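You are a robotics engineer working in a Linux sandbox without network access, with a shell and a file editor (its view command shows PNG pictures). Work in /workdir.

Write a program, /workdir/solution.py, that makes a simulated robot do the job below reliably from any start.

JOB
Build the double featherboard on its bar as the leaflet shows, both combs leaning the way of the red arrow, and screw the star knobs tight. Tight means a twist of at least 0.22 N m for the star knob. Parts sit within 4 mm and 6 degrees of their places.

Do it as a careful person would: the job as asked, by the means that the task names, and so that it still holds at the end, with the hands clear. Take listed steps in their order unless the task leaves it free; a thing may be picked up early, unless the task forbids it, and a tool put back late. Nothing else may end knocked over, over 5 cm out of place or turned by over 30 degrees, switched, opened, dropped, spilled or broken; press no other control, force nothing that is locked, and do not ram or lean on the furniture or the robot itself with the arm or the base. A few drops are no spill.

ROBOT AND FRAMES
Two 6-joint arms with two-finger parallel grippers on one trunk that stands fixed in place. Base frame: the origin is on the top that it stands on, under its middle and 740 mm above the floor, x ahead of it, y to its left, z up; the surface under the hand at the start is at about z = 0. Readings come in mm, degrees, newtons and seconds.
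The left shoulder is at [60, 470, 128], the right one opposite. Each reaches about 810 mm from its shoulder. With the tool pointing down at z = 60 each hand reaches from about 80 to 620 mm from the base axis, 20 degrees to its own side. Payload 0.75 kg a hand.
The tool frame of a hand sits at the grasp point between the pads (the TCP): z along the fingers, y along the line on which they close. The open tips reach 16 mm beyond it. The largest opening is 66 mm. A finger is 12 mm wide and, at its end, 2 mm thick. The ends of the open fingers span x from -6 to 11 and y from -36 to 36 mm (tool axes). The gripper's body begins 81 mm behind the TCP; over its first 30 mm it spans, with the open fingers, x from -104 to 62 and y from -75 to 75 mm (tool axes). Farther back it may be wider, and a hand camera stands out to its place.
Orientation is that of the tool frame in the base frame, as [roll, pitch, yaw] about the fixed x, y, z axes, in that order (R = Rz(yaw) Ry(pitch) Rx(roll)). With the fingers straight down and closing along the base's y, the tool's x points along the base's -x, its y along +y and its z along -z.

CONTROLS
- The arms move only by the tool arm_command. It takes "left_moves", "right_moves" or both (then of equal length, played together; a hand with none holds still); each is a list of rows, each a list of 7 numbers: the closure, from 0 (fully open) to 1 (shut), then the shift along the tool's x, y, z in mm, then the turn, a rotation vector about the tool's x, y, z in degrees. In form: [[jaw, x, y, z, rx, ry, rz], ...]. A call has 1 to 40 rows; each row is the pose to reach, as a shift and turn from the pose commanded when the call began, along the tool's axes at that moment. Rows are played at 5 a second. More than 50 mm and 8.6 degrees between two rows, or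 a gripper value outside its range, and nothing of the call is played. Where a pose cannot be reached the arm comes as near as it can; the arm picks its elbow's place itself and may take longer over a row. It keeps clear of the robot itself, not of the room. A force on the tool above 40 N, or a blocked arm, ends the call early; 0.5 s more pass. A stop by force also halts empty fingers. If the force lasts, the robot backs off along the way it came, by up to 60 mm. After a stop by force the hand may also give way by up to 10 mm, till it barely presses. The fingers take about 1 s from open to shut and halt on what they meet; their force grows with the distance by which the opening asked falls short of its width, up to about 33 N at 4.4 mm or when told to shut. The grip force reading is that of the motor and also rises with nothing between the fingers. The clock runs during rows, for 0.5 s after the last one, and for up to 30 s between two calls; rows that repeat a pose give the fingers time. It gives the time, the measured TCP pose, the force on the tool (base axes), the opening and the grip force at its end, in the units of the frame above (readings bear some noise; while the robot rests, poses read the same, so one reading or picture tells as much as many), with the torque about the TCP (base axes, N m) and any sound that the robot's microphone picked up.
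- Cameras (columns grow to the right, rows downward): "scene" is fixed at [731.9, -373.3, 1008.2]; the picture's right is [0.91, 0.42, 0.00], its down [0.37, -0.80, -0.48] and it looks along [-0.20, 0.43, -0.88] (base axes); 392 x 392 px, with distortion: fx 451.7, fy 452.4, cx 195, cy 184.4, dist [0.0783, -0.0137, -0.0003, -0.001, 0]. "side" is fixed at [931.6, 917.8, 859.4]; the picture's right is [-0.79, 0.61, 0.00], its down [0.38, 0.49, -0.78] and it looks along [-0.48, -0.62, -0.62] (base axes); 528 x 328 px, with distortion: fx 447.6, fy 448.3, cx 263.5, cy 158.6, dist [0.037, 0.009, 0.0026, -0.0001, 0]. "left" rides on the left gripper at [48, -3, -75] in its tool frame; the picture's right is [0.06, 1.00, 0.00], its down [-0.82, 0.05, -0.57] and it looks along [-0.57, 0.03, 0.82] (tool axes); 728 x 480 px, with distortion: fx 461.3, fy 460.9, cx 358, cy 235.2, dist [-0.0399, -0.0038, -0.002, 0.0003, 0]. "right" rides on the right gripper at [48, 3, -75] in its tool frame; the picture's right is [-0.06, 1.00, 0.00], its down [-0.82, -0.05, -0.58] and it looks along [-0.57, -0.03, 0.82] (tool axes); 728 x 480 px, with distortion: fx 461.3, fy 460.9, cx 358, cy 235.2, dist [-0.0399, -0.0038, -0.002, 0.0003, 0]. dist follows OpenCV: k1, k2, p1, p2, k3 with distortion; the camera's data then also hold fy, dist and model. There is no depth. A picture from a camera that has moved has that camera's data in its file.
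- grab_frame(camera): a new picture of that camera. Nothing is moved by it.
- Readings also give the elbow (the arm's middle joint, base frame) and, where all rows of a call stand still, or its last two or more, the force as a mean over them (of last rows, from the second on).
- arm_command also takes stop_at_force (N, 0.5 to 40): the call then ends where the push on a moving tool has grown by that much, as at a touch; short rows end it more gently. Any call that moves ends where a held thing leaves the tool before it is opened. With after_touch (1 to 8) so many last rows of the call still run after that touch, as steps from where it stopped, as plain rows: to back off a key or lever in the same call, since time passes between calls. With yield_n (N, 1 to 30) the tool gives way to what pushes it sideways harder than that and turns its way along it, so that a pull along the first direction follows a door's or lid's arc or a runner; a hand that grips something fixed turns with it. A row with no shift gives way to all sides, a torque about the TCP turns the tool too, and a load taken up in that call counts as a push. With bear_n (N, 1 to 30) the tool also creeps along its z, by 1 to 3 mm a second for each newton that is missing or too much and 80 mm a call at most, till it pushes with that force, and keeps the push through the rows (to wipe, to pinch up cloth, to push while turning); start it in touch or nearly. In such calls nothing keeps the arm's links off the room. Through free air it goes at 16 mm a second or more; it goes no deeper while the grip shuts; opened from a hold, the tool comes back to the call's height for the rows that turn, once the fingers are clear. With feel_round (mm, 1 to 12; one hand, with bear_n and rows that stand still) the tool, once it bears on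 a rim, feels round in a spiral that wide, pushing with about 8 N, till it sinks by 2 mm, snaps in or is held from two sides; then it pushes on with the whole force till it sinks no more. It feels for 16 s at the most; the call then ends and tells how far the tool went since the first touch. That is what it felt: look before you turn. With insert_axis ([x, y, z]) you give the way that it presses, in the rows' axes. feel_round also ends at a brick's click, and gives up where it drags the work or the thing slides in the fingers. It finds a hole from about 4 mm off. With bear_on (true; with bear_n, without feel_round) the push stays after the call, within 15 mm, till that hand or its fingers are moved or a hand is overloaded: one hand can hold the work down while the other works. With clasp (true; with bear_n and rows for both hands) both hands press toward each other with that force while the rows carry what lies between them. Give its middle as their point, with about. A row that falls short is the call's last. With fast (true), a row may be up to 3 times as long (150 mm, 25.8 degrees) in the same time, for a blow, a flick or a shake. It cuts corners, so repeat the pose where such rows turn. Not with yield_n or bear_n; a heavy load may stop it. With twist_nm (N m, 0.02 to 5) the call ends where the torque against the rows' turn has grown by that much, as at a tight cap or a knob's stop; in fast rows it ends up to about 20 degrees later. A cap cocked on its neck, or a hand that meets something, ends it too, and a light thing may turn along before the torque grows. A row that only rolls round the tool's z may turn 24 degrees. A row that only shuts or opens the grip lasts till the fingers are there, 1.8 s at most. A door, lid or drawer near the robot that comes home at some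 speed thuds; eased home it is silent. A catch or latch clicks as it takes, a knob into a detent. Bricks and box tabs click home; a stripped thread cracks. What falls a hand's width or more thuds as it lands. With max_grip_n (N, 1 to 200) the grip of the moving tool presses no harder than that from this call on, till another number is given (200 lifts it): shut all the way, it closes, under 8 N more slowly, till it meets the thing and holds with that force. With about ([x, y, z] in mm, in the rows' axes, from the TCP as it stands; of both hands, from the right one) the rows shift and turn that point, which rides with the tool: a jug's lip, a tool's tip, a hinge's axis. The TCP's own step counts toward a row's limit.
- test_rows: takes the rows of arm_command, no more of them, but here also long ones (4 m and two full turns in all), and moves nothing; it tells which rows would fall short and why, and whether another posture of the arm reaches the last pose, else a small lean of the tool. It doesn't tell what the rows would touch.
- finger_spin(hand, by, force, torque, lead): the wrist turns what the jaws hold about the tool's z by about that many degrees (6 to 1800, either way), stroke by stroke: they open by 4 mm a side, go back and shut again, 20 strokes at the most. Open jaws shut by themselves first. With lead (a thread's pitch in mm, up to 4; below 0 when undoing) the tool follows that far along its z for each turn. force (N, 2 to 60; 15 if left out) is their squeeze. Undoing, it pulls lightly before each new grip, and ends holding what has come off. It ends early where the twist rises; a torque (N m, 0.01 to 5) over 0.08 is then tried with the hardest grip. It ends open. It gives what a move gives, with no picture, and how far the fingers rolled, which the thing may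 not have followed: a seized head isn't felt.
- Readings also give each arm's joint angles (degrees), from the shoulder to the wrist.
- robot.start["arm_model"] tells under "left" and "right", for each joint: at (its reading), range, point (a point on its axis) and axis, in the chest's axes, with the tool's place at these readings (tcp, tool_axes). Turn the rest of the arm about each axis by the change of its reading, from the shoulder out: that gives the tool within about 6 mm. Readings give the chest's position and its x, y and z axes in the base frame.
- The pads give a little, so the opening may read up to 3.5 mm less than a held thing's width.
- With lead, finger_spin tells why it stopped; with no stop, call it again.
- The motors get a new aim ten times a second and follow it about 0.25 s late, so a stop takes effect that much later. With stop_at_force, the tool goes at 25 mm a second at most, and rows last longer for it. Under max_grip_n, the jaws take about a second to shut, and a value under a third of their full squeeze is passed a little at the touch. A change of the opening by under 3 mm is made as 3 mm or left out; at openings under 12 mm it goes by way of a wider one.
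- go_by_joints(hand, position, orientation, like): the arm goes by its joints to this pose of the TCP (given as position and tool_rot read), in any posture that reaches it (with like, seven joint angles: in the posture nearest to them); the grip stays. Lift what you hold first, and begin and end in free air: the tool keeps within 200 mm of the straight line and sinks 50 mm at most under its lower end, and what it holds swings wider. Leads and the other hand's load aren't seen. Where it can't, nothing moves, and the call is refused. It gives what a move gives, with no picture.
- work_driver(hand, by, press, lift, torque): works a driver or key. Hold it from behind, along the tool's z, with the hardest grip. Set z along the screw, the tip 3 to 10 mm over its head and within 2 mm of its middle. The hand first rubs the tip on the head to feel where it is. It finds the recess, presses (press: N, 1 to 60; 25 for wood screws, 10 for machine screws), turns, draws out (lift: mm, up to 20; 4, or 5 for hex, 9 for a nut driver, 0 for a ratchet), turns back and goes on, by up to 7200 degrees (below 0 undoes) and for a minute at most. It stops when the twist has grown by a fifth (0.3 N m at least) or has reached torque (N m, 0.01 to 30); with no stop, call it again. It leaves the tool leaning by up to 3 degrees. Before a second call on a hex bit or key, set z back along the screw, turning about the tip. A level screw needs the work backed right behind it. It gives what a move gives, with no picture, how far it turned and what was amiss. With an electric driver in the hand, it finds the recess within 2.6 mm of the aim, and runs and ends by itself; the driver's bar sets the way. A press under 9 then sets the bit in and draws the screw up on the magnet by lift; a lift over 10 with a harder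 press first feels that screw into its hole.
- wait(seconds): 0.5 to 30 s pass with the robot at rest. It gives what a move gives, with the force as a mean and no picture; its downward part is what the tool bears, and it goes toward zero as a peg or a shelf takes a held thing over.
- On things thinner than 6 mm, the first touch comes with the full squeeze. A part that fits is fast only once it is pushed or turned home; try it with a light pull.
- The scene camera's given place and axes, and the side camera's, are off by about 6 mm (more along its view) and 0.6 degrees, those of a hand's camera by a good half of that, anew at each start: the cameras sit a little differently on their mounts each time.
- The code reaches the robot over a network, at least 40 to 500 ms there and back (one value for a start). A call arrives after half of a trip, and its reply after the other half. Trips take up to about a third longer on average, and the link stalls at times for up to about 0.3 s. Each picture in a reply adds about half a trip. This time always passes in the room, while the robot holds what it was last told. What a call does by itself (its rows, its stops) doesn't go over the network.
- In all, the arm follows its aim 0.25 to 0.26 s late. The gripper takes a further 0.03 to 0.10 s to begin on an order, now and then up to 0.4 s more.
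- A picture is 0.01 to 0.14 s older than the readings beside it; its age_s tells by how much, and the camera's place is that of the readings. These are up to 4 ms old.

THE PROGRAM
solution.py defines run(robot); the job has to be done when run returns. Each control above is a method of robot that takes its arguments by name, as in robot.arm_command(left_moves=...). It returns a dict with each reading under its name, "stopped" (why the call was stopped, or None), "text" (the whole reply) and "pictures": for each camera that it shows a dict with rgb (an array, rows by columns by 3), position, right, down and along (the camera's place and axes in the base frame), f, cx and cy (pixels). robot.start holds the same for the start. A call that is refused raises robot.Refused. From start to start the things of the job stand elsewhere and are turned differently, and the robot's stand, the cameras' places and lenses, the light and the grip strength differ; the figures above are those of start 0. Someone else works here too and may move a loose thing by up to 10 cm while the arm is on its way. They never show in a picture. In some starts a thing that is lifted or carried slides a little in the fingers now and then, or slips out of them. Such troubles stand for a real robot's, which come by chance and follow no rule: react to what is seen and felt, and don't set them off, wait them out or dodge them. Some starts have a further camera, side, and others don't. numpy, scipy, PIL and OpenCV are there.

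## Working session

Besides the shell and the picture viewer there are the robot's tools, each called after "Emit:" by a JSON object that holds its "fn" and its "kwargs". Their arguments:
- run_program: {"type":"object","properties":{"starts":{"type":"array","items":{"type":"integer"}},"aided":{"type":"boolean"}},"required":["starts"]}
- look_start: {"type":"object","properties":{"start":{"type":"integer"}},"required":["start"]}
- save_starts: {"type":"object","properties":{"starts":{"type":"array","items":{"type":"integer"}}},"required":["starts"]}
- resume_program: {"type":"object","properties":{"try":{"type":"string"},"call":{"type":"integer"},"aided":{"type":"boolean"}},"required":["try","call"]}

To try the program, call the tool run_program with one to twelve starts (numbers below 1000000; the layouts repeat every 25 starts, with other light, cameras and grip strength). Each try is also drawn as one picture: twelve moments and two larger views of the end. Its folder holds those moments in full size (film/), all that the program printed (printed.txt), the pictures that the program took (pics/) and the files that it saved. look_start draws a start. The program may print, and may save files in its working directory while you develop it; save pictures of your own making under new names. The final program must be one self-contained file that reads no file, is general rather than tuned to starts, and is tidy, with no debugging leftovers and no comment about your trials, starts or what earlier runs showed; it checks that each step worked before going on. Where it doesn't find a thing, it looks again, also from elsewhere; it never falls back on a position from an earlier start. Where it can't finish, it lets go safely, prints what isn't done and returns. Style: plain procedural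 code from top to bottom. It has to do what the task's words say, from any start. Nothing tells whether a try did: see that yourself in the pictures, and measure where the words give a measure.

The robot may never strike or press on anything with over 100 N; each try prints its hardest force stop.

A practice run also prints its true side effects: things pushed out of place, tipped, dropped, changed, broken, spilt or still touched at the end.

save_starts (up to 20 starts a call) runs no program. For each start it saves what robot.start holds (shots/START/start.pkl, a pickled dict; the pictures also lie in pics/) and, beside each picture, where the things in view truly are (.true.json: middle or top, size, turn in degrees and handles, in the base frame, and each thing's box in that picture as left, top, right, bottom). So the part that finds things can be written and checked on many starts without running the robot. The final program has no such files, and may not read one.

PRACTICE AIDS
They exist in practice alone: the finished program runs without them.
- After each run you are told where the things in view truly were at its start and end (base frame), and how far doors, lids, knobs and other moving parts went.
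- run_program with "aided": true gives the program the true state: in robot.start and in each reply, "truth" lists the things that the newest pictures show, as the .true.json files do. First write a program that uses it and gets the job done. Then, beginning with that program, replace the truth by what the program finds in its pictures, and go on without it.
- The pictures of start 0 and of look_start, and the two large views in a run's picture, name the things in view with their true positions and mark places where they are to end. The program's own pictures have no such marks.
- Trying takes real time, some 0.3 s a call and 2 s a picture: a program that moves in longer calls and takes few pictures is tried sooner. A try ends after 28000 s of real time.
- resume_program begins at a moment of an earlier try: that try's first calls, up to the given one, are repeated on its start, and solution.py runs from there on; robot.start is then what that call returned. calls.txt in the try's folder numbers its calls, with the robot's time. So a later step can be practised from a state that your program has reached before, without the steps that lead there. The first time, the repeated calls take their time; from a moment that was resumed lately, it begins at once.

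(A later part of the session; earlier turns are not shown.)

```bash
cd /workdir && ls runs | tail -8 && wc -l src/*.py && python tools/sum.py 029
```

```text
025_start9
026_start0
027_start0
028_start1
029_start10
029_start2
029_start3
029_start5
   141 src/a_kin.py
    90 src/b_move.py
   243 src/c_see.py
    62 src/d_fit.py
   237 src/e_map.py
   198 src/f_plan.py
   126 src/g_look.py
   317 src/h_job.py
    29 src/x_data.py
    24 src/x_e1.py
   106 src/x_e10.py
    46 src/x_e2.py
    71 src/x_e3.py
    55 src/x_e4.py
    49 src/x_e5.py
    13 src/x_e6.py
    14 src/x_e7.py
    91 src/x_e8.py
    24 src/x_e9.py
    38 src/x_ident.py
    53 src/x_ident2.py
    16 src/x_leaf.py
    95 src/z_dev.py
  2138 total
== 029_start2 1129.7 #596 END cpu 22.36
    576.2 #341 STOPPED stopped in row 4 (right hand): the held thing left the tool; the commanded pose is now the measured one
    577.0 #342 PRINT Trouble: the right arm was stopped: stopped in row 4 (right hand): the held thing left the tool; the commanded pose is now the measured one
    678.9 #366   visited False [449.09  92.54  53.87] truth [448.0, 94.0, 28.0] yaw 90.0 tilt 0 z [19.0, 37.0] [['load']]
    678.9 #366 NOTFITTED spacer [-45.52   1.31  27.81] -31.43 truth [454.0, 49.0, 46.0] yaw 24.0 tilt 0 z [37.0, 55.0]
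    701.4 #373   visited True [ 447.54 -194.48    9.04] truth [448.0, -195.0, 18.0] yaw -108.0 tilt 0 z [9.0, 27.0] [['load']]
    919.8 #514   load [-2.39 -2.45 -1.43 -0.46  1.52 -0.01] ['f0.70', 'f0.51'] 35 f0.78 w 22.4 in bar [-260.59  -70.87   31.96] tilt [0.36 1.62] truth [530.0, -166.0, 42.0] yaw 90.0 tilt 0 z [41.0, 44.0]
    921.6 #515 STOPPED stopped in row 5 (right hand): the held thing left the tool; the commanded pose is now the measured one
    922.4 #516 PRINT Trouble: the right arm was stopped: stopped in row 5 (right hand): the held thing left the tool; the commanded pose is now the measured one
   1026.7 #542   visited False [454.75 138.9   71.95] truth [454.0, 50.0, 74.0] yaw 61.0 tilt 0 z [73.0, 76.0] [['load']]
   1026.7 #542 NOTFITTED peg [-259.86  -75.35    1.31] -90.04 
   1052.3 #549   visited True [ 531.66 -145.18    9.06] truth [532.0, -145.0, 11.0] yaw 97.0 tilt 0 z [9.0, 12.0] [['load'], ['wa', 'c+', 'f0.98', 'u9']]
   1052.3 #549 PRINT Trouble: no grip brings a washer to its place
   1056.6 #552 PRINT Trouble: no grip brings a washer to its place
   1060.6 #555 PRINT Trouble: no grip brings a washer to its place
   1064.9 #558 PRINT Trouble: no grip brings a washer to its place
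   1069.1 #561 PRINT Trouble: no grip brings a washer to its place
   1073.3 #564 TEXT right hand out of reach, approached as far as the arm can: row 4 (row 4: joint 5 at its end (1 is at the shoulder); short by 6.0 mm and 0.0 degrees)
   1073.3 #564 PRINT Trouble: no grip brings a washer to its place
   1077.5 #567 PRINT Trouble: no grip brings a washer to its place
   1081.8 #570 PRINT Trouble: no grip brings a washer to its place
   1086.0 #573 TEXT right hand out of reach, approached as far as the arm can: row 4 (row 4: joint 5 at its end (1 is at the shoulder); short by 6.0 mm and 0.0 degrees)
   1086.0 #573 PRINT Trouble: no grip brings a washer to its place
   1090.2 #576 PRINT Trouble: no grip brings a washer to its place
   1094.7 #579 PRINT Trouble: no grip brings a washer to its place
   1098.7 #582 TEXT right hand out of reach, approached as far as the arm can: row 3 (row 3: joint 5 at its end (1 is at the shoulder); short by 7.0 mm and 0.0 degrees)
   1098.7 #582 PRINT Trouble: no grip brings a washer to its place
   1102.8 #585 PRINT Trouble: no grip brings a washer to its place
   1106.8 #588 PRINT Trouble: no grip brings a washer to its place
   1110.9 #591 PRINT Not done: a washer could not be fitted
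    cl5:7 sl25:7!7!7!7!7!7!7 sr25:7!7!6 cr5> cr5> cr40:5 wl20:7 wr56:
== 029_start3 1773.2 #1003 END cpu 23.43
    579.4 #303   visited True [504.08  93.43  72.63] truth [505.0, 90.0, 74.0] yaw 61.0 tilt 0 z [73.0, 76.0] [['load']]
    730.0 #382   load [ 2.09 -0.14  0.63  0.12 -0.63 -0.71] ['f0.74', 'f0.24'] 35 f0.74 w 35.8 in bar [ 111.12 -127.95   18.09] tilt [0.79 0.99] truth [633.0, 154.0, 38.0] yaw 166.0 tilt 1 z [26.0, 49.0]
   strokes 31 idle 0.08 M 0.31 0.36 0.37 0.48 w 35.3
   strokes 31 idle 0.05 M 0.23 0.28 0.32 0.42 0.43 0.52 w 35.5
    cl30:7!6 sl25:4 sr30:4 cr40:6 wl20:6 wr25:7!6 kl30:7!7!7!7!6 kr30:7!7!7!7!7!6
== 029_start5 1695.8 #1030 END cpu 23.81
    630.4 #369   load [-0.43  0.03  0.44 -0.36  3.83  0.  ] ['f0.99'] 1 f0.99 w 22.5 in bar [46.56  1.89 72.48] tilt [2.26 2.75] truth [504.0, 90.0, 83.0] yaw 60.0 tilt 3 z [80.0, 85.0]
    643.6 #378   visited True [505.79  83.88  72.55] truth [505.0, 90.0, 74.0] yaw 60.0 tilt 0 z [73.0, 76.0] [['load']]
    743.5 #443   load [-2.36  1.46 -0.34  0.18 -0.66 -1.43] ['f0.73', 'f0.25'] 35 f0.74 w 36.0 in bar [ -67.88 -140.08   18.22] tilt [ 0.26 -0.13] truth [648.0, -21.0, 39.0] yaw -14.0 tilt 0 z [28.0, 50.0]
   strokes 31 idle 0.07 M 0.15 0.31 0.31 0.41 0.48 w 35.6
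   1319.2 #799   load [ 0.83 -0.17  0.34 -1.38 -4.13  0.7 ] ['f0.70', 'f0.30'] 35 f0.75 w 36.2 in bar [-46.41   1.15  74.94] tilt [-1.67  3.39] truth [506.0, 2.0, 95.0] yaw 99.0 tilt 4 z [82.0, 108.0]
   strokes 31 idle 0.07 M 0.24 0.3 0.27 0.36 0.39 0.27 w 35.8
    cr15> cr45:7!4 sl25:6 sr35:7 cl5> cl30:7 wl25:6 wr25:6 kr53:7!7!7!7!7!7!6 kr35:7
== 029_start10 1188.5 #651 END cpu 20.65
    447.3 #219   load [ 2.32  0.65  0.48 -0.38 -0.04 -0.76] ['f0.94'] 1 f0.94 w 57.2 in bar [-273.81   95.01   21.83] tilt [-0.69  0.37] truth [410.0, -228.0, 39.0] yaw -70.0 tilt 1 z [29.0, 49.0]
    568.5 #287   visited True [509.01  90.8   72.46] truth [505.0, 90.0, 74.0] yaw 61.0 tilt 0 z [73.0, 76.0] [['load']]
    821.9 #436 PRINT Trouble: something keeps the fingers from a grip
   strokes 31 idle 0.07 M 0.35 0.43 0.15 w 35.5
   1113.9 #607 PRINT Trouble: no grip brings a knob to its place
   1119.5 #610 PRINT Trouble: no grip brings a knob to its place
   1124.2 #613 PRINT Trouble: no grip brings a knob to its place
   1128.7 #616 PRINT Trouble: no grip brings a knob to its place
   1133.2 #619 PRINT Trouble: no grip brings a knob to its place
   1137.7 #622 PRINT Trouble: no grip brings a knob to its place
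   1142.2 #625 PRINT Trouble: no grip brings a knob to its place
   1146.7 #628 PRINT Trouble: no grip brings a knob to its place
   1151.1 #631 PRINT Trouble: no grip brings a knob to its place
   1155.6 #634 PRINT Trouble: no grip brings a knob to its place
   1160.1 #637 PRINT Trouble: no grip brings a knob to its place
   1164.6 #640 PRINT Trouble: no grip brings a knob to its place
   1168.8 #643 TEXT right hand out of reach, approached as far as the arm can: row 2 (row 2: joint 5 at its end (1 is at the shoulder); short by 6.0 mm and 0.0 degrees)
   1168.8 #643 PRINT Trouble: no grip brings a knob to its place
   1173.5 #646 PRINT Not done: a knob could not be fitted
   1177.8 #649 TEXT right hand out of reach, approached as far as the arm can: row 3 (row 3: joint 5 at its end (1 is at the shoulder); short by 6.0 mm and 0.0 degrees)
    cl35:4 sl25:4 sr30:4 cr45:7 wl25:4 wr30:4 kr50:7
```

```bash
cd /workdir && cat src/a_kin.py src/b_move.py src/c_see.py
```

```text
import cv2
import numpy as np
from scipy.linalg import block_diag

HANDS = ("left", "right")
UP = np.array([0.0, 0.0, 1.0])
ARM = {}


# ---------------------------------------------------------------- poses

def rot(v):
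    """Rotation matrix of a rotation vector in degrees."""
    return cv2.Rodrigues(np.radians(np.asarray(v, float)))[0]


def rotvec(R):
    """Rotation vector, in degrees, of a rotation matrix."""
    w = np.array([R[2, 1] - R[1, 2], R[0, 2] - R[2, 0], R[1, 0] - R[0, 1]]) / 2
    sine, cosine = np.linalg.norm(w), (np.trace(R) - 1) / 2
    if cosine < -0.9:
        return np.degrees(cv2.Rodrigues(np.ascontiguousarray(R))[0].ravel())
    return np.degrees(w * (np.arctan2(sine, cosine) / sine if sine > 1e-12 else 1))


def frame(p=(0, 0, 0), turn=(0, 0, 0)):
    """4 x 4 pose from a place and a rotation vector."""
    T = np.eye(4)
    T[:3, :3], T[:3, 3] = rot(turn), p
    return T


def inverse(T):
    out = np.eye(4)
    out[:3, :3], out[:3, 3] = T[:3, :3].T, -T[:3, :3].T @ T[:3, 3]
    return out


def apply(T, points):
    return np.asarray(points, float) @ T[:3, :3].T + T[:3, 3]


def shifted(T, d):
    return frame(d) @ T


def raised(T, dz):
    return frame((0, 0, dz)) @ T


def between(A, B, t):
    """The pose a share t of the way from A to B."""
    T = A @ frame(turn=t * rotvec(A[:3, :3].T @ B[:3, :3]))
    T[:3, 3] = A[:3, 3] + t * (B[:3, 3] - A[:3, 3])
    return T


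def bearing(v):
    return np.degrees(np.arctan2(v[1], v[0]))


def wrap(angle, period=360):
    return (angle + period / 2) % period - period / 2


def leaning(p, heading, lean, roll=0):
    """Tool pose at p whose fingers point down, leaning forward along a heading."""
    return frame(p, (0, 0, heading)) @ frame(turn=(0, 180 - lean, 0)) @ frame(turn=(0, 0, roll))


# ---------------------------------------------------------------- kinematics

def set_up_arm(hand, start):
    model = start["arm_model"][hand]
    points = np.array(model["point"]) + start["chest position"]
    upper = points[3] - points[1]
    ARM[hand] = {
        "shoulder": points[1],
        "lengths": (np.linalg.norm(upper), np.linalg.norm(points[5] - points[3]),
                    np.linalg.norm(np.array(model["tcp"]) - model["point"][5])),
        "bend": np.degrees(np.arctan2(np.hypot(*upper[:2]), upper[2])) - model["at"][1],
        "range": np.array(model["range"])[[0, 1, 3, 4, 5, 6]],
        "error": np.zeros(18),
        "sag": np.zeros(6),
        "push": np.zeros(6),
        "jaw": 0.0,
        "load": None,
        "mount": inverse(read_pose(hand, start)) @ camera_pose(start["pictures"][hand]),
    }
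    note(hand, start)


def links(hand, q):
    """Elbow, wrist and tool pose at joint angles q (signs as on the right arm)."""
    arm = ARM[hand]
    upper, fore, tool = arm["lengths"]
    swing = rot((0, 0, q[0]))
    elbow = arm["shoulder"] + swing @ rot((0, q[1] + arm["bend"], 0))[:, 2] * upper
    R = swing @ rot((0, q[1] + q[2] - 90, 0))
    wrist = elbow + R[:, 0] * fore
    T = np.eye(4)
    T[:3, :3] = R @ rot((q[3], 0, 0)) @ rot((0, q[4] + 90, 0)) @ rot((0, 0, q[5]))
    T[:3, 3] = wrist + T[:3, 2] * tool
    return elbow, wrist, T


def joints_for(hand, T):
    """Joint angles, elbow up, for a tool pose; the arm stretches toward one out of reach."""
    arm = ARM[hand]
    upper, fore, tool = arm["lengths"]
    w = T[:3, 3] - T[:3, 2] * tool - arm["shoulder"]
    span = min(np.linalg.norm(w), upper + fore - 1e-6)
    rise = np.degrees(np.arctan2(w[2], np.hypot(w[0], w[1])))
    at_shoulder = np.degrees(np.arccos((upper ** 2 + span ** 2 - fore ** 2) / (2 * upper * span)))
    at_elbow = np.degrees(np.arccos((upper ** 2 + fore ** 2 - span ** 2) / (2 * upper * fore)))
    q = [bearing(w), 90 - rise - at_shoulder - arm["bend"], 180 - at_elbow + arm["bend"]]
    M = (rot((0, 0, q[0])) @ rot((0, q[1] + q[2] - 90, 0))).T @ T[:3, :3] @ rot((0, -90, 0))
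    wrist = np.arctan2(M[1, 0], -M[2, 0]), np.arccos(np.clip(M[0, 0], -1, 1)), np.arctan2(M[0, 1], M[0, 2])
    return np.r_[q, np.degrees(wrist)]


def read_pose(hand, reply):
    roll, pitch, yaw = reply[hand + "_tool_rot"]
    return (frame(reply[hand + "_position"], (0, 0, yaw)) @ frame(turn=(0, pitch, 0))
            @ frame(turn=(roll, 0, 0)))


def foot_shift(hand, error):
    """How the arm's foot is off, from the error vector: joint zeros, foot, camera mount."""
    shoulder = ARM[hand]["shoulder"]
    return frame(shoulder + error[6:9], error[9:12]) @ frame(-shoulder)


def true_pose(hand, q, error=None):
    error = ARM[hand]["error"] if error is None else error
    return foot_shift(hand, error) @ links(hand, q + error[:6])[2]


def joints_for_true(hand, T):
    error = ARM[hand]["error"]
    return joints_for(hand, inverse(foot_shift(hand, error)) @ T) - error[:6]


# ---------------------------------------------------------------- moving

# Degrees by which each joint's aim may change before friction lets the joint follow.
BAND = np.array([0.3, 0.72, 0.45, 0.15, 0.15, 0.32])


def sag(hand, q):
    """Degrees by which each joint's aim has to lead to bear the arm's weight."""
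    elbow, _, T = links(hand, q)
    out = rot((0, 0, q[0]))[:, 0]
    reach, tilt = (elbow - ARM[hand]["shoulder"]) @ out / 300, T[:3, 2] @ out
    return np.array([0, -0.55 - 0.87 * reach - 0.2 * tilt, -0.7 - 0.14 * tilt, 0, 0.05 - 0.3 * tilt, 0])


def note(hand, reply):
    ARM[hand].update(q=joints_for(hand, read_pose(hand, reply)), width=reply[hand + "_grip_width"], reply=reply)


def where(hand):
    return true_pose(hand, ARM[hand]["q"])


def goal(hand):
    return true_pose(hand, ARM[hand]["goal"])


def anchor(robot, hand, q):
    """Go to joint angles q in such a way that the commanded pose is known exactly."""
    arm, aim = ARM[hand], q + sag(hand, q)
    T = links(hand, aim)[2]
    angles = np.degrees([np.arctan2(T[2, 1], T[2, 2]), -np.arcsin(T[2, 0]), np.arctan2(T[1, 0], T[0, 0])])
    note(hand, robot.go_by_joints(hand=hand, position=T[:3, 3].tolist(), orientation=angles.tolist(),
                                  like=list(arm["reply"][hand + "_joint angles"])))
    arm.update(aim=aim, goal=q, push=np.zeros(6))


def play(robot, hand, aims):
    """Play joint aims as rows of tool poses."""
    arm = ARM[hand]
    for first in range(0, len(aims), 40):
        back = inverse(links(hand, arm["aim"])[2])
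        steps = [back @ links(hand, q)[2] for q in aims[first:first + 40]]
        rows = [[arm["jaw"], *T[:3, 3].tolist(), *rotvec(T[:3, :3]).tolist()] for T in steps]
        reply = robot.arm_command(**{hand + "_moves": rows})
        note(hand, reply)
        arm["aim"] = aims[first + len(rows) - 1]
        if reply["stopped"]:
            anchor(robot, hand, arm["q"])
            raise RuntimeError(f"the {hand} arm was stopped: {reply['stopped']}")


def follow(robot, hand, qs):
    """Lead the joints along qs, against weight and friction."""
    arm, aims = ARM[hand], []
    for q in qs:
        arm["push"], arm["goal"] = np.clip(arm["push"] + (q - arm["goal"]) * 8, -0.8, 0.8), q
        aims.append(q + sag(hand, q) + arm["push"] * BAND)
    play(robot, hand, aims)


def joint_line(a, b):
    n = int(np.ceil(max(np.abs(b - a)[:3].sum() / 2.4, np.abs(b - a).sum() / 6)))
    return [a + (b - a) * k / n for k in range(1, n + 1)]


def glide(robot, hand, T, step=12):
    """Go straight to a tool pose, in rows of so many millimetres."""
    A = goal(hand)
    gap = gap_between(A, T)
    n = int(np.ceil(max(np.linalg.norm(gap[:3]) / step, np.linalg.norm(gap[3:]) / 5, 1)))
    follow(robot, hand, [joints_for_true(hand, between(A, T, k / n)) for k in range(1, n + 1)])


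def creep(robot, hand, poses, offset, point=(0, 0, 0)):
    """Go through close-set poses; gives the offset in the aim that keeps a point of the tool on course."""
    for T in poses:
        glide(robot, hand, shifted(T, offset), 4)
        offset = offset + 0.5 * np.clip(apply(T, point) - apply(where(hand), point), -4, 4)
    return offset


def stay(robot, hand, rows=2):
    play(robot, hand, [ARM[hand]["aim"]] * rows)


def set_jaw(robot, hand, opening, rows=3):
    ARM[hand]["jaw"] = float(1 - opening / 66)
    stay(robot, hand, rows)


# ---------------------------------------------------------------- shapes
# A thing's frame lies in the middle of its foot, z up. The bar's x follows the red arrow,
# a comb's teeth stand on its +y side and lean along +x, and a knob has a lobe along +y.

def circle(r, z, at=(0, 0), n=24):
    a = (np.arange(n) + 0.5) * 2 * np.pi / n
    return np.c_[at[0] + r * np.cos(a), at[1] + r * np.sin(a), np.full(n, z)]


def star_radius(points):
    return 16.4 + 3.6 * np.cos(5 * np.arctan2(points[..., 0], points[..., 1]))


def star(z, inset=0.0):
    unit = circle(1, 0, n=60)
    return unit * (star_radius(unit) - inset)[:, None] + [0, 0, z]


def box(x0, x1, y0, y1, z):
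    return np.array([[x0, y0, z], [x1, y0, z], [x1, y1, z], [x0, y1, z]], float)


def prism(top, foot):
    return np.vstack([top, top * [1, 1, 0] + [0, 0, foot]])


STUD, STUD_TOP, SLOT_Y = 45, 80, -6.8
ARROW = np.array([[75.3, -2.5, 9.6], [87.3, -2.5, 9.6], [87.3, -6.9, 9.6], [96.8, 0, 9.6],
                  [87.3, 6.9, 9.6], [87.3, 2.5, 9.6], [75.3, 2.5, 9.6]])
TEETH = np.array([[-70, 7.3, 18], [58, 7.3, 18], [70, 29, 18], [-58, 29, 18]])
LOBES = [prism(np.roll(star(22), -9 - 12 * k, 0)[:12], 10) for k in range(5)]

# Convex pieces of each kind with their colours; the first one gives the main colour.
SOLIDS = {
    "mat": [("mat", prism(box(-430, 430, -170, 170, 0), -1))],
    "leaflet": [("paper", np.vstack([box(-210, 210, 56, 58, 265), box(-210, 210, -96, -94, 0)])),
                (None, prism(box(-210, 210, -96, 96, 1), 0))],
    "bar": [("wood", prism(box(-110.4, 110.4, -24, 24, 8.1), 0)), (None, prism(box(-100, 100, -9.5, 9.5, 9), 8)),
            ("red", prism(ARROW[[0, 2, 3, 4, 6]] * [1, 0.7, 1], 8))]
    + [(None, prism(circle(4, STUD_TOP, (x, 0), 8), 9)) for x in (-STUD, STUD)],
    "comb": [("red", prism(TEETH, 0)), ("ash", prism(box(-70.2, 70.2, -29, 7.3, 18), 0))],
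    "spacer": [("walnut", prism(circle(14, 18), 0))],
    "washer": [("brass", prism(circle(12, 3), 0))],
    "peg": [("wood", prism(circle(8, 15), 0))],
    "knob": [("black", prism(circle(13, 22), 10)), ("black", prism(circle(8.7, 10), 0))]
    + [("black", lobe) for lobe in LOBES] + [("warm", prism(circle(5.5, 22.3), 21))],
}


def along(corners, step, closed=True):
    """Points along a polygon, each with its direction."""
    out = []
    for a, b in zip(corners, np.roll(corners, -1, 0) if closed else corners[1:]):
        length = np.linalg.norm(b - a)
        n = max(1, int(length / step))
        out.append(np.c_[a + np.outer((np.arange(n) + 0.5) / n, b - a), np.tile((b - a) / length, (n, 1))])
    return np.vstack(out)


def rim(loop):
    """The points of a smooth loop, each with its direction."""
    d = np.roll(loop, -1, 0) - np.roll(loop, 1, 0)
    return np.c_[loop, d / np.linalg.norm(d, axis=1)[:, None]]


def facing(edge, eye, side):
    """That part of an edge whose wall faces the eye (side 1) or turns away from it (side -1)."""
    d = eye[:2] - edge[:, :2]
    return edge[side * (edge[:, 4] * d[:, 0] - edge[:, 3] * d[:, 1]) > 0.15 * np.linalg.norm(d, axis=1)]


def flanks(r, z0, z1, eye, at=(0, 0)):
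    """The two outlines of an upright cylinder."""
    d = eye[:2] - at
    spread = np.degrees(np.arccos(min(1, r / np.linalg.norm(d))))
    feet = [rot((0, 0, bearing(d) + s * spread))[:, 0] * r + [*at, 0] for s in (-1, 1)]
    return np.vstack([along(np.array([p + z0 * UP, p + z1 * UP]), 3, False) for p in feet])


def contour(kind, eye):
    """The sharp edges that a thing shows to an eye, both in the thing's frame."""
    if kind == "spacer":
        return np.vstack([rim(circle(4.2, 18, n=16)), facing(rim(circle(13.75, 17.75, n=36)), eye, -1),
                          facing(rim(circle(13.75, 0.25, n=36)), eye, 1), flanks(14, 2, 16, eye)])
    if kind == "washer":
        fine = [facing(rim(circle(12, 0, n=36)), eye, 1), facing(rim(circle(4.3, 3, n=16)), eye, 1)]
        return np.vstack([rim(circle(12, 3, n=36))] + fine * int(np.linalg.norm(eye) < 130))
    if kind == "knob":
        walls = np.vstack([facing(rim(star(21.4, 0.5)), eye, -1), facing(rim(star(10.6, 0.5)), eye, 1),
                           facing(rim(circle(8.7, 0)), eye, 1)])
        rays = (eye - walls[:, :3]) / (eye[2] - walls[:, 2:3])
        cuts = np.stack([walls[:, :3] + rays * (z - walls[:, 2:3]) for z in (10.6, 13, 16, 19, 21.4)])
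        buried = (np.linalg.norm(cuts[..., :2], axis=2) < star_radius(cuts) - 0.7).any(0)
        return np.vstack([rim(circle(5.55, 22)), walls[~buried]])
    if kind == "comb":
        slots = [circle(4.2, 18, (x, SLOT_Y)) for x in (-STUD, STUD)]
        return np.vstack([along(box(-70.2, 70.2, -29, 7.3, 18), 5)]
                         + [rim(s) + np.outer(np.sign(s[:, 1] - SLOT_Y), [0, 1.45, 0, 0, 0, 0]) for s in slots])
    return np.vstack([facing(along(box(-110.4, 110.4, -24, 24, 8.1), 5), eye, -1), along(ARROW, 3)]
                     + [flanks(r, z0, z1, eye, (x, 0)) for x in (-STUD, STUD)
                        for r, z0, z1 in ((3.8, 14, 48), (4, 52, 76))])


def finger(side, width, margin):
    """Hull of a finger in the tool frame."""
    rings = [(16 + margin, 6, 4), (-45, 27, 32), (-58, 22, 60)]
    return np.vstack([box(-x - margin, x + margin, width / 2 - margin, width / 2 + y + margin, z)
                      for z, x, y in rings]) * [1, side, 1]


# ---------------------------------------------------------------- pictures

def camera_pose(shot):
    T = frame(shot["position"])
    u, _, v = np.linalg.svd(np.array([shot["right"], shot["down"], shot["along"]]).T)
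    T[:3, :3] = u @ v
    return T


def project(pic, points):
    """Pixels of points given in the camera's frame."""
    x, y = np.moveaxis(points[..., :2] / np.maximum(points[..., 2:], 5), -1, 0)
    k1, k2, p1, p2, k3 = pic["dist"]
    r2 = np.minimum(x * x + y * y, 1.5)
    gain = 1 + r2 * (k1 + r2 * (k2 + r2 * k3))
    a, b = np.clip(x, -1, 1), np.clip(y, -1, 1)
    return np.stack([pic["cx"] + pic["f"] * (x * gain + 2 * p1 * a * b + p2 * (r2 + 2 * a * a)),
                     pic["cy"] + pic["fy"] * (y * gain + 2 * p2 * a * b + p1 * (r2 + 2 * b * b))], -1)


def pixels(pic, points):
    return project(pic, apply(inverse(pic["eye"]), points))


def sample(image, at, outside=0):
    at = np.asarray(at, np.float32).reshape(len(at), -1, 2)
    return cv2.remap(image, at, None, cv2.INTER_LINEAR, borderValue=(outside,) * 4)


def in_front(points, near=25):
    """The corners of that part of a convex piece that lies in front of a camera."""
    ahead, behind = points[points[:, 2] >= near, None], points[None, points[:, 2] < near]
    cuts = ahead + (behind - ahead) * (ahead[..., 2:] - near) / (ahead[..., 2:] - behind[..., 2:])
    return np.vstack([ahead[:, 0], cuts.reshape(-1, 3)])


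def cover(pic, things):
    """For each pixel the height of the highest of these things, or of the hand, that lies over it."""
    heights, back = np.full(pic["rgb"].shape[:2], -99, np.float32), inverse(pic["eye"])
    pieces = [apply(thing["pose"], solid) for thing in things for _, solid in SOLIDS[thing["kind"]]]
    pieces = sorted([(p[:, 2].max(), p) for p in pieces], key=lambda piece: piece[0])
    for top, piece in pieces + [(999, p) for p in pic["fingers"]]:
        corners = in_front(apply(back, piece), 5 if top == 999 else 25)
        if len(corners):
            hull = cv2.convexHull(np.clip(project(pic, corners), -20000, 20000).round().astype(np.int32))
            cv2.fillConvexPoly(heights, hull, float(top))
            cv2.polylines(heights, [hull], True, float(top), 7 if pic["fingers"] else 2)
    return heights


def ramp(value, low, high):
    return np.clip((value - low) / (high - low), 0, 1)


def tell_colours(pic, ground, things):
    """How much each pixel looks like each material, judged against the mat's colour at these points."""
    logs = np.log(cv2.GaussianBlur(pic["rgb"].astype(np.float32), (0, 0), 0.6) + 10)
    at = pixels(pic, ground)
    seen = sample(logs, at)[sample(cover(pic, things), at, 999) < 0]
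    grey = np.median(seen, 0) if len(seen) > 20 else np.full(3, np.log(180), np.float32)
    r, g, b = np.moveaxis(logs - grey, -1, 0)
    light, redder, warmer = (r + g + b) / 3, r - g, g - b
    glare = float(np.log(265) - grey.mean())
    white = ramp(light, min(0.5 * glare, 0.15), min(0.85 * glare, 0.3))
    tint = np.abs(redder) + np.abs(warmer)
    pic["colours"] = {
        "mat": ramp(tint, 0.25, 0.12) * ramp(light, 0.25, 0.15) * ramp(light, -0.7, -0.4),
        "paper": white * ramp(tint, 0.28, 0.16),
        "wood": np.maximum(white, ramp(tint, 0.1, 0.2) * ramp(light, -0.2, -0.05) * ramp(redder, 0.4, 0.3)),
        "ash": ramp(light, min(0.3 * glare, 0.05), min(0.6 * glare, 0.2)) * ramp(redder, 0.19, 0.13),
        "red": np.maximum(ramp(redder, 0.25, 0.45), ramp(redder - warmer, 0.1, 0.3)),
        "walnut": ramp(redder, 0.08, 0.16) * ramp(redder, 0.55, 0.4) * ramp(light, 0, -0.12)
        * ramp(warmer - redder, 0.18, 0.05),
        "brass": np.maximum(white, ramp(warmer - redder, 0.08, 0.22)),
        "black": ramp(light, -0.1, -0.55) * ramp(tint, 0.4, 0.24),
        "warm": np.maximum(white, ramp(warmer, 0.08, 0.22)),
    }


# ---------------------------------------------------------------- finding things by colour

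def stencil(kind, T, eye, pixel):
    """Which colour a thing at T shows where, as cast from the eye onto the level of its foot."""
    pieces = sorted([(colour, apply(T, solid)) for colour, solid in SOLIDS[kind]], key=lambda p: p[1][:, 2].max())
    cast = [((eye + (p - eye) * ((eye[2] - T[2, 3]) / np.maximum(eye[2] - p[:, 2:], 5)))[:, :2] - T[:2, 3]) / pixel
            for _, p in pieces]
    corner = np.floor(np.vstack(cast).min(0)) - 6
    labels = np.zeros((np.vstack(cast).max(0) - corner + 7).astype(int)[::-1], np.uint8)
    colours = list(dict.fromkeys(colour for colour, _ in SOLIDS[kind]))
    for lids in (False, True):
        for (colour, p), spots in zip(pieces, cast):
            spots = spots[p[:, 2] > p[:, 2].mean()] if lids else spots
            shaded = colour in ("wood", "ash") and not lids
            hull = cv2.convexHull(((spots - corner) * 16).round().astype(np.int32))
            cv2.fillConvexPoly(labels, hull, 99 if shaded else colours.index(colour) + 1, shift=4)
    gap = cv2.distanceTransform((labels != 1).astype(np.uint8), cv2.DIST_L2, 3)
    around = (labels == 0) & (gap < 5)
    masks = [(colours[0], around)] + [(colour, labels == k + 1) for k, colour in enumerate(colours) if colour]
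    masks += [("mat", around)] * {"knob": 1, "spacer": 1, "washer": 2}.get(kind, 0)
    return corner, [(colour, np.float32(mask / mask.sum())) for colour, mask in masks if mask.any()]


def seek(pic, kind, poses, reach, pixel, heights, least=0.5):
    """Best match of a kind, shifted by up to reach from one of the poses: its score and its pose."""
    origin, n = poses[0][:3, 3], np.ceil(np.ones(2) * reach / pixel).astype(int)
    stencils = [stencil(kind, T, pic["eye"][:3, 3], pixel) for T in poses]
    low = np.min([corner for corner, _ in stencils], 0) - n
    high = np.max([corner + masks[0][1].shape[::-1] for corner, masks in stencils], 0) + n
    x, y = np.meshgrid(np.arange(low[0], high[0]), np.arange(low[1], high[1]))
    at = pixels(pic, origin + np.stack([x, y, 0 * x], -1) * pixel)
    free = np.float32(sample(heights, at, 999) < origin[2] + 1)
    wanted = {colour for _, masks in stencils for colour, _ in masks}
    maps = {colour: sample(pic["colours"][colour], at) * free for colour in wanted}
    best = 0, poses[0]
    for T, (corner, masks) in zip(poses, stencils):
        (x0, y0), (rows, columns) = (corner - n - low).astype(int), masks[0][1].shape + 2 * n[::-1]
        window = np.s_[y0:y0 + rows, x0:x0 + columns]
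        shown = [cv2.matchTemplate(free[window], weights, cv2.TM_CCORR) for _, weights in masks]
        shares = [cv2.matchTemplate(maps[colour][window], weights, cv2.TM_CCORR) / np.maximum(part, least)
                  for (colour, weights), part in zip(masks, shown)]
        score = (shares[1] - shares[0]) * np.minimum(shown[0] / least, 1)
        for share, part in zip(shares[2:], shown[2:]):
            score *= 0.4 + 0.6 * np.minimum(1.3 * share + 0.7 * ramp(part, least, 0), 1)
        _, top, _, spot = cv2.minMaxLoc(cv2.GaussianBlur(score, (0, 0), 0.7))
        if top > best[0]:
            best = top, shifted(T, [*(spot - n) * pixel, 0])
    return best


def turned(T, angles):
    return [frame(T[:3, 3], (0, 0, a)) @ frame(-T[:3, 3]) @ T for a in angles]
```

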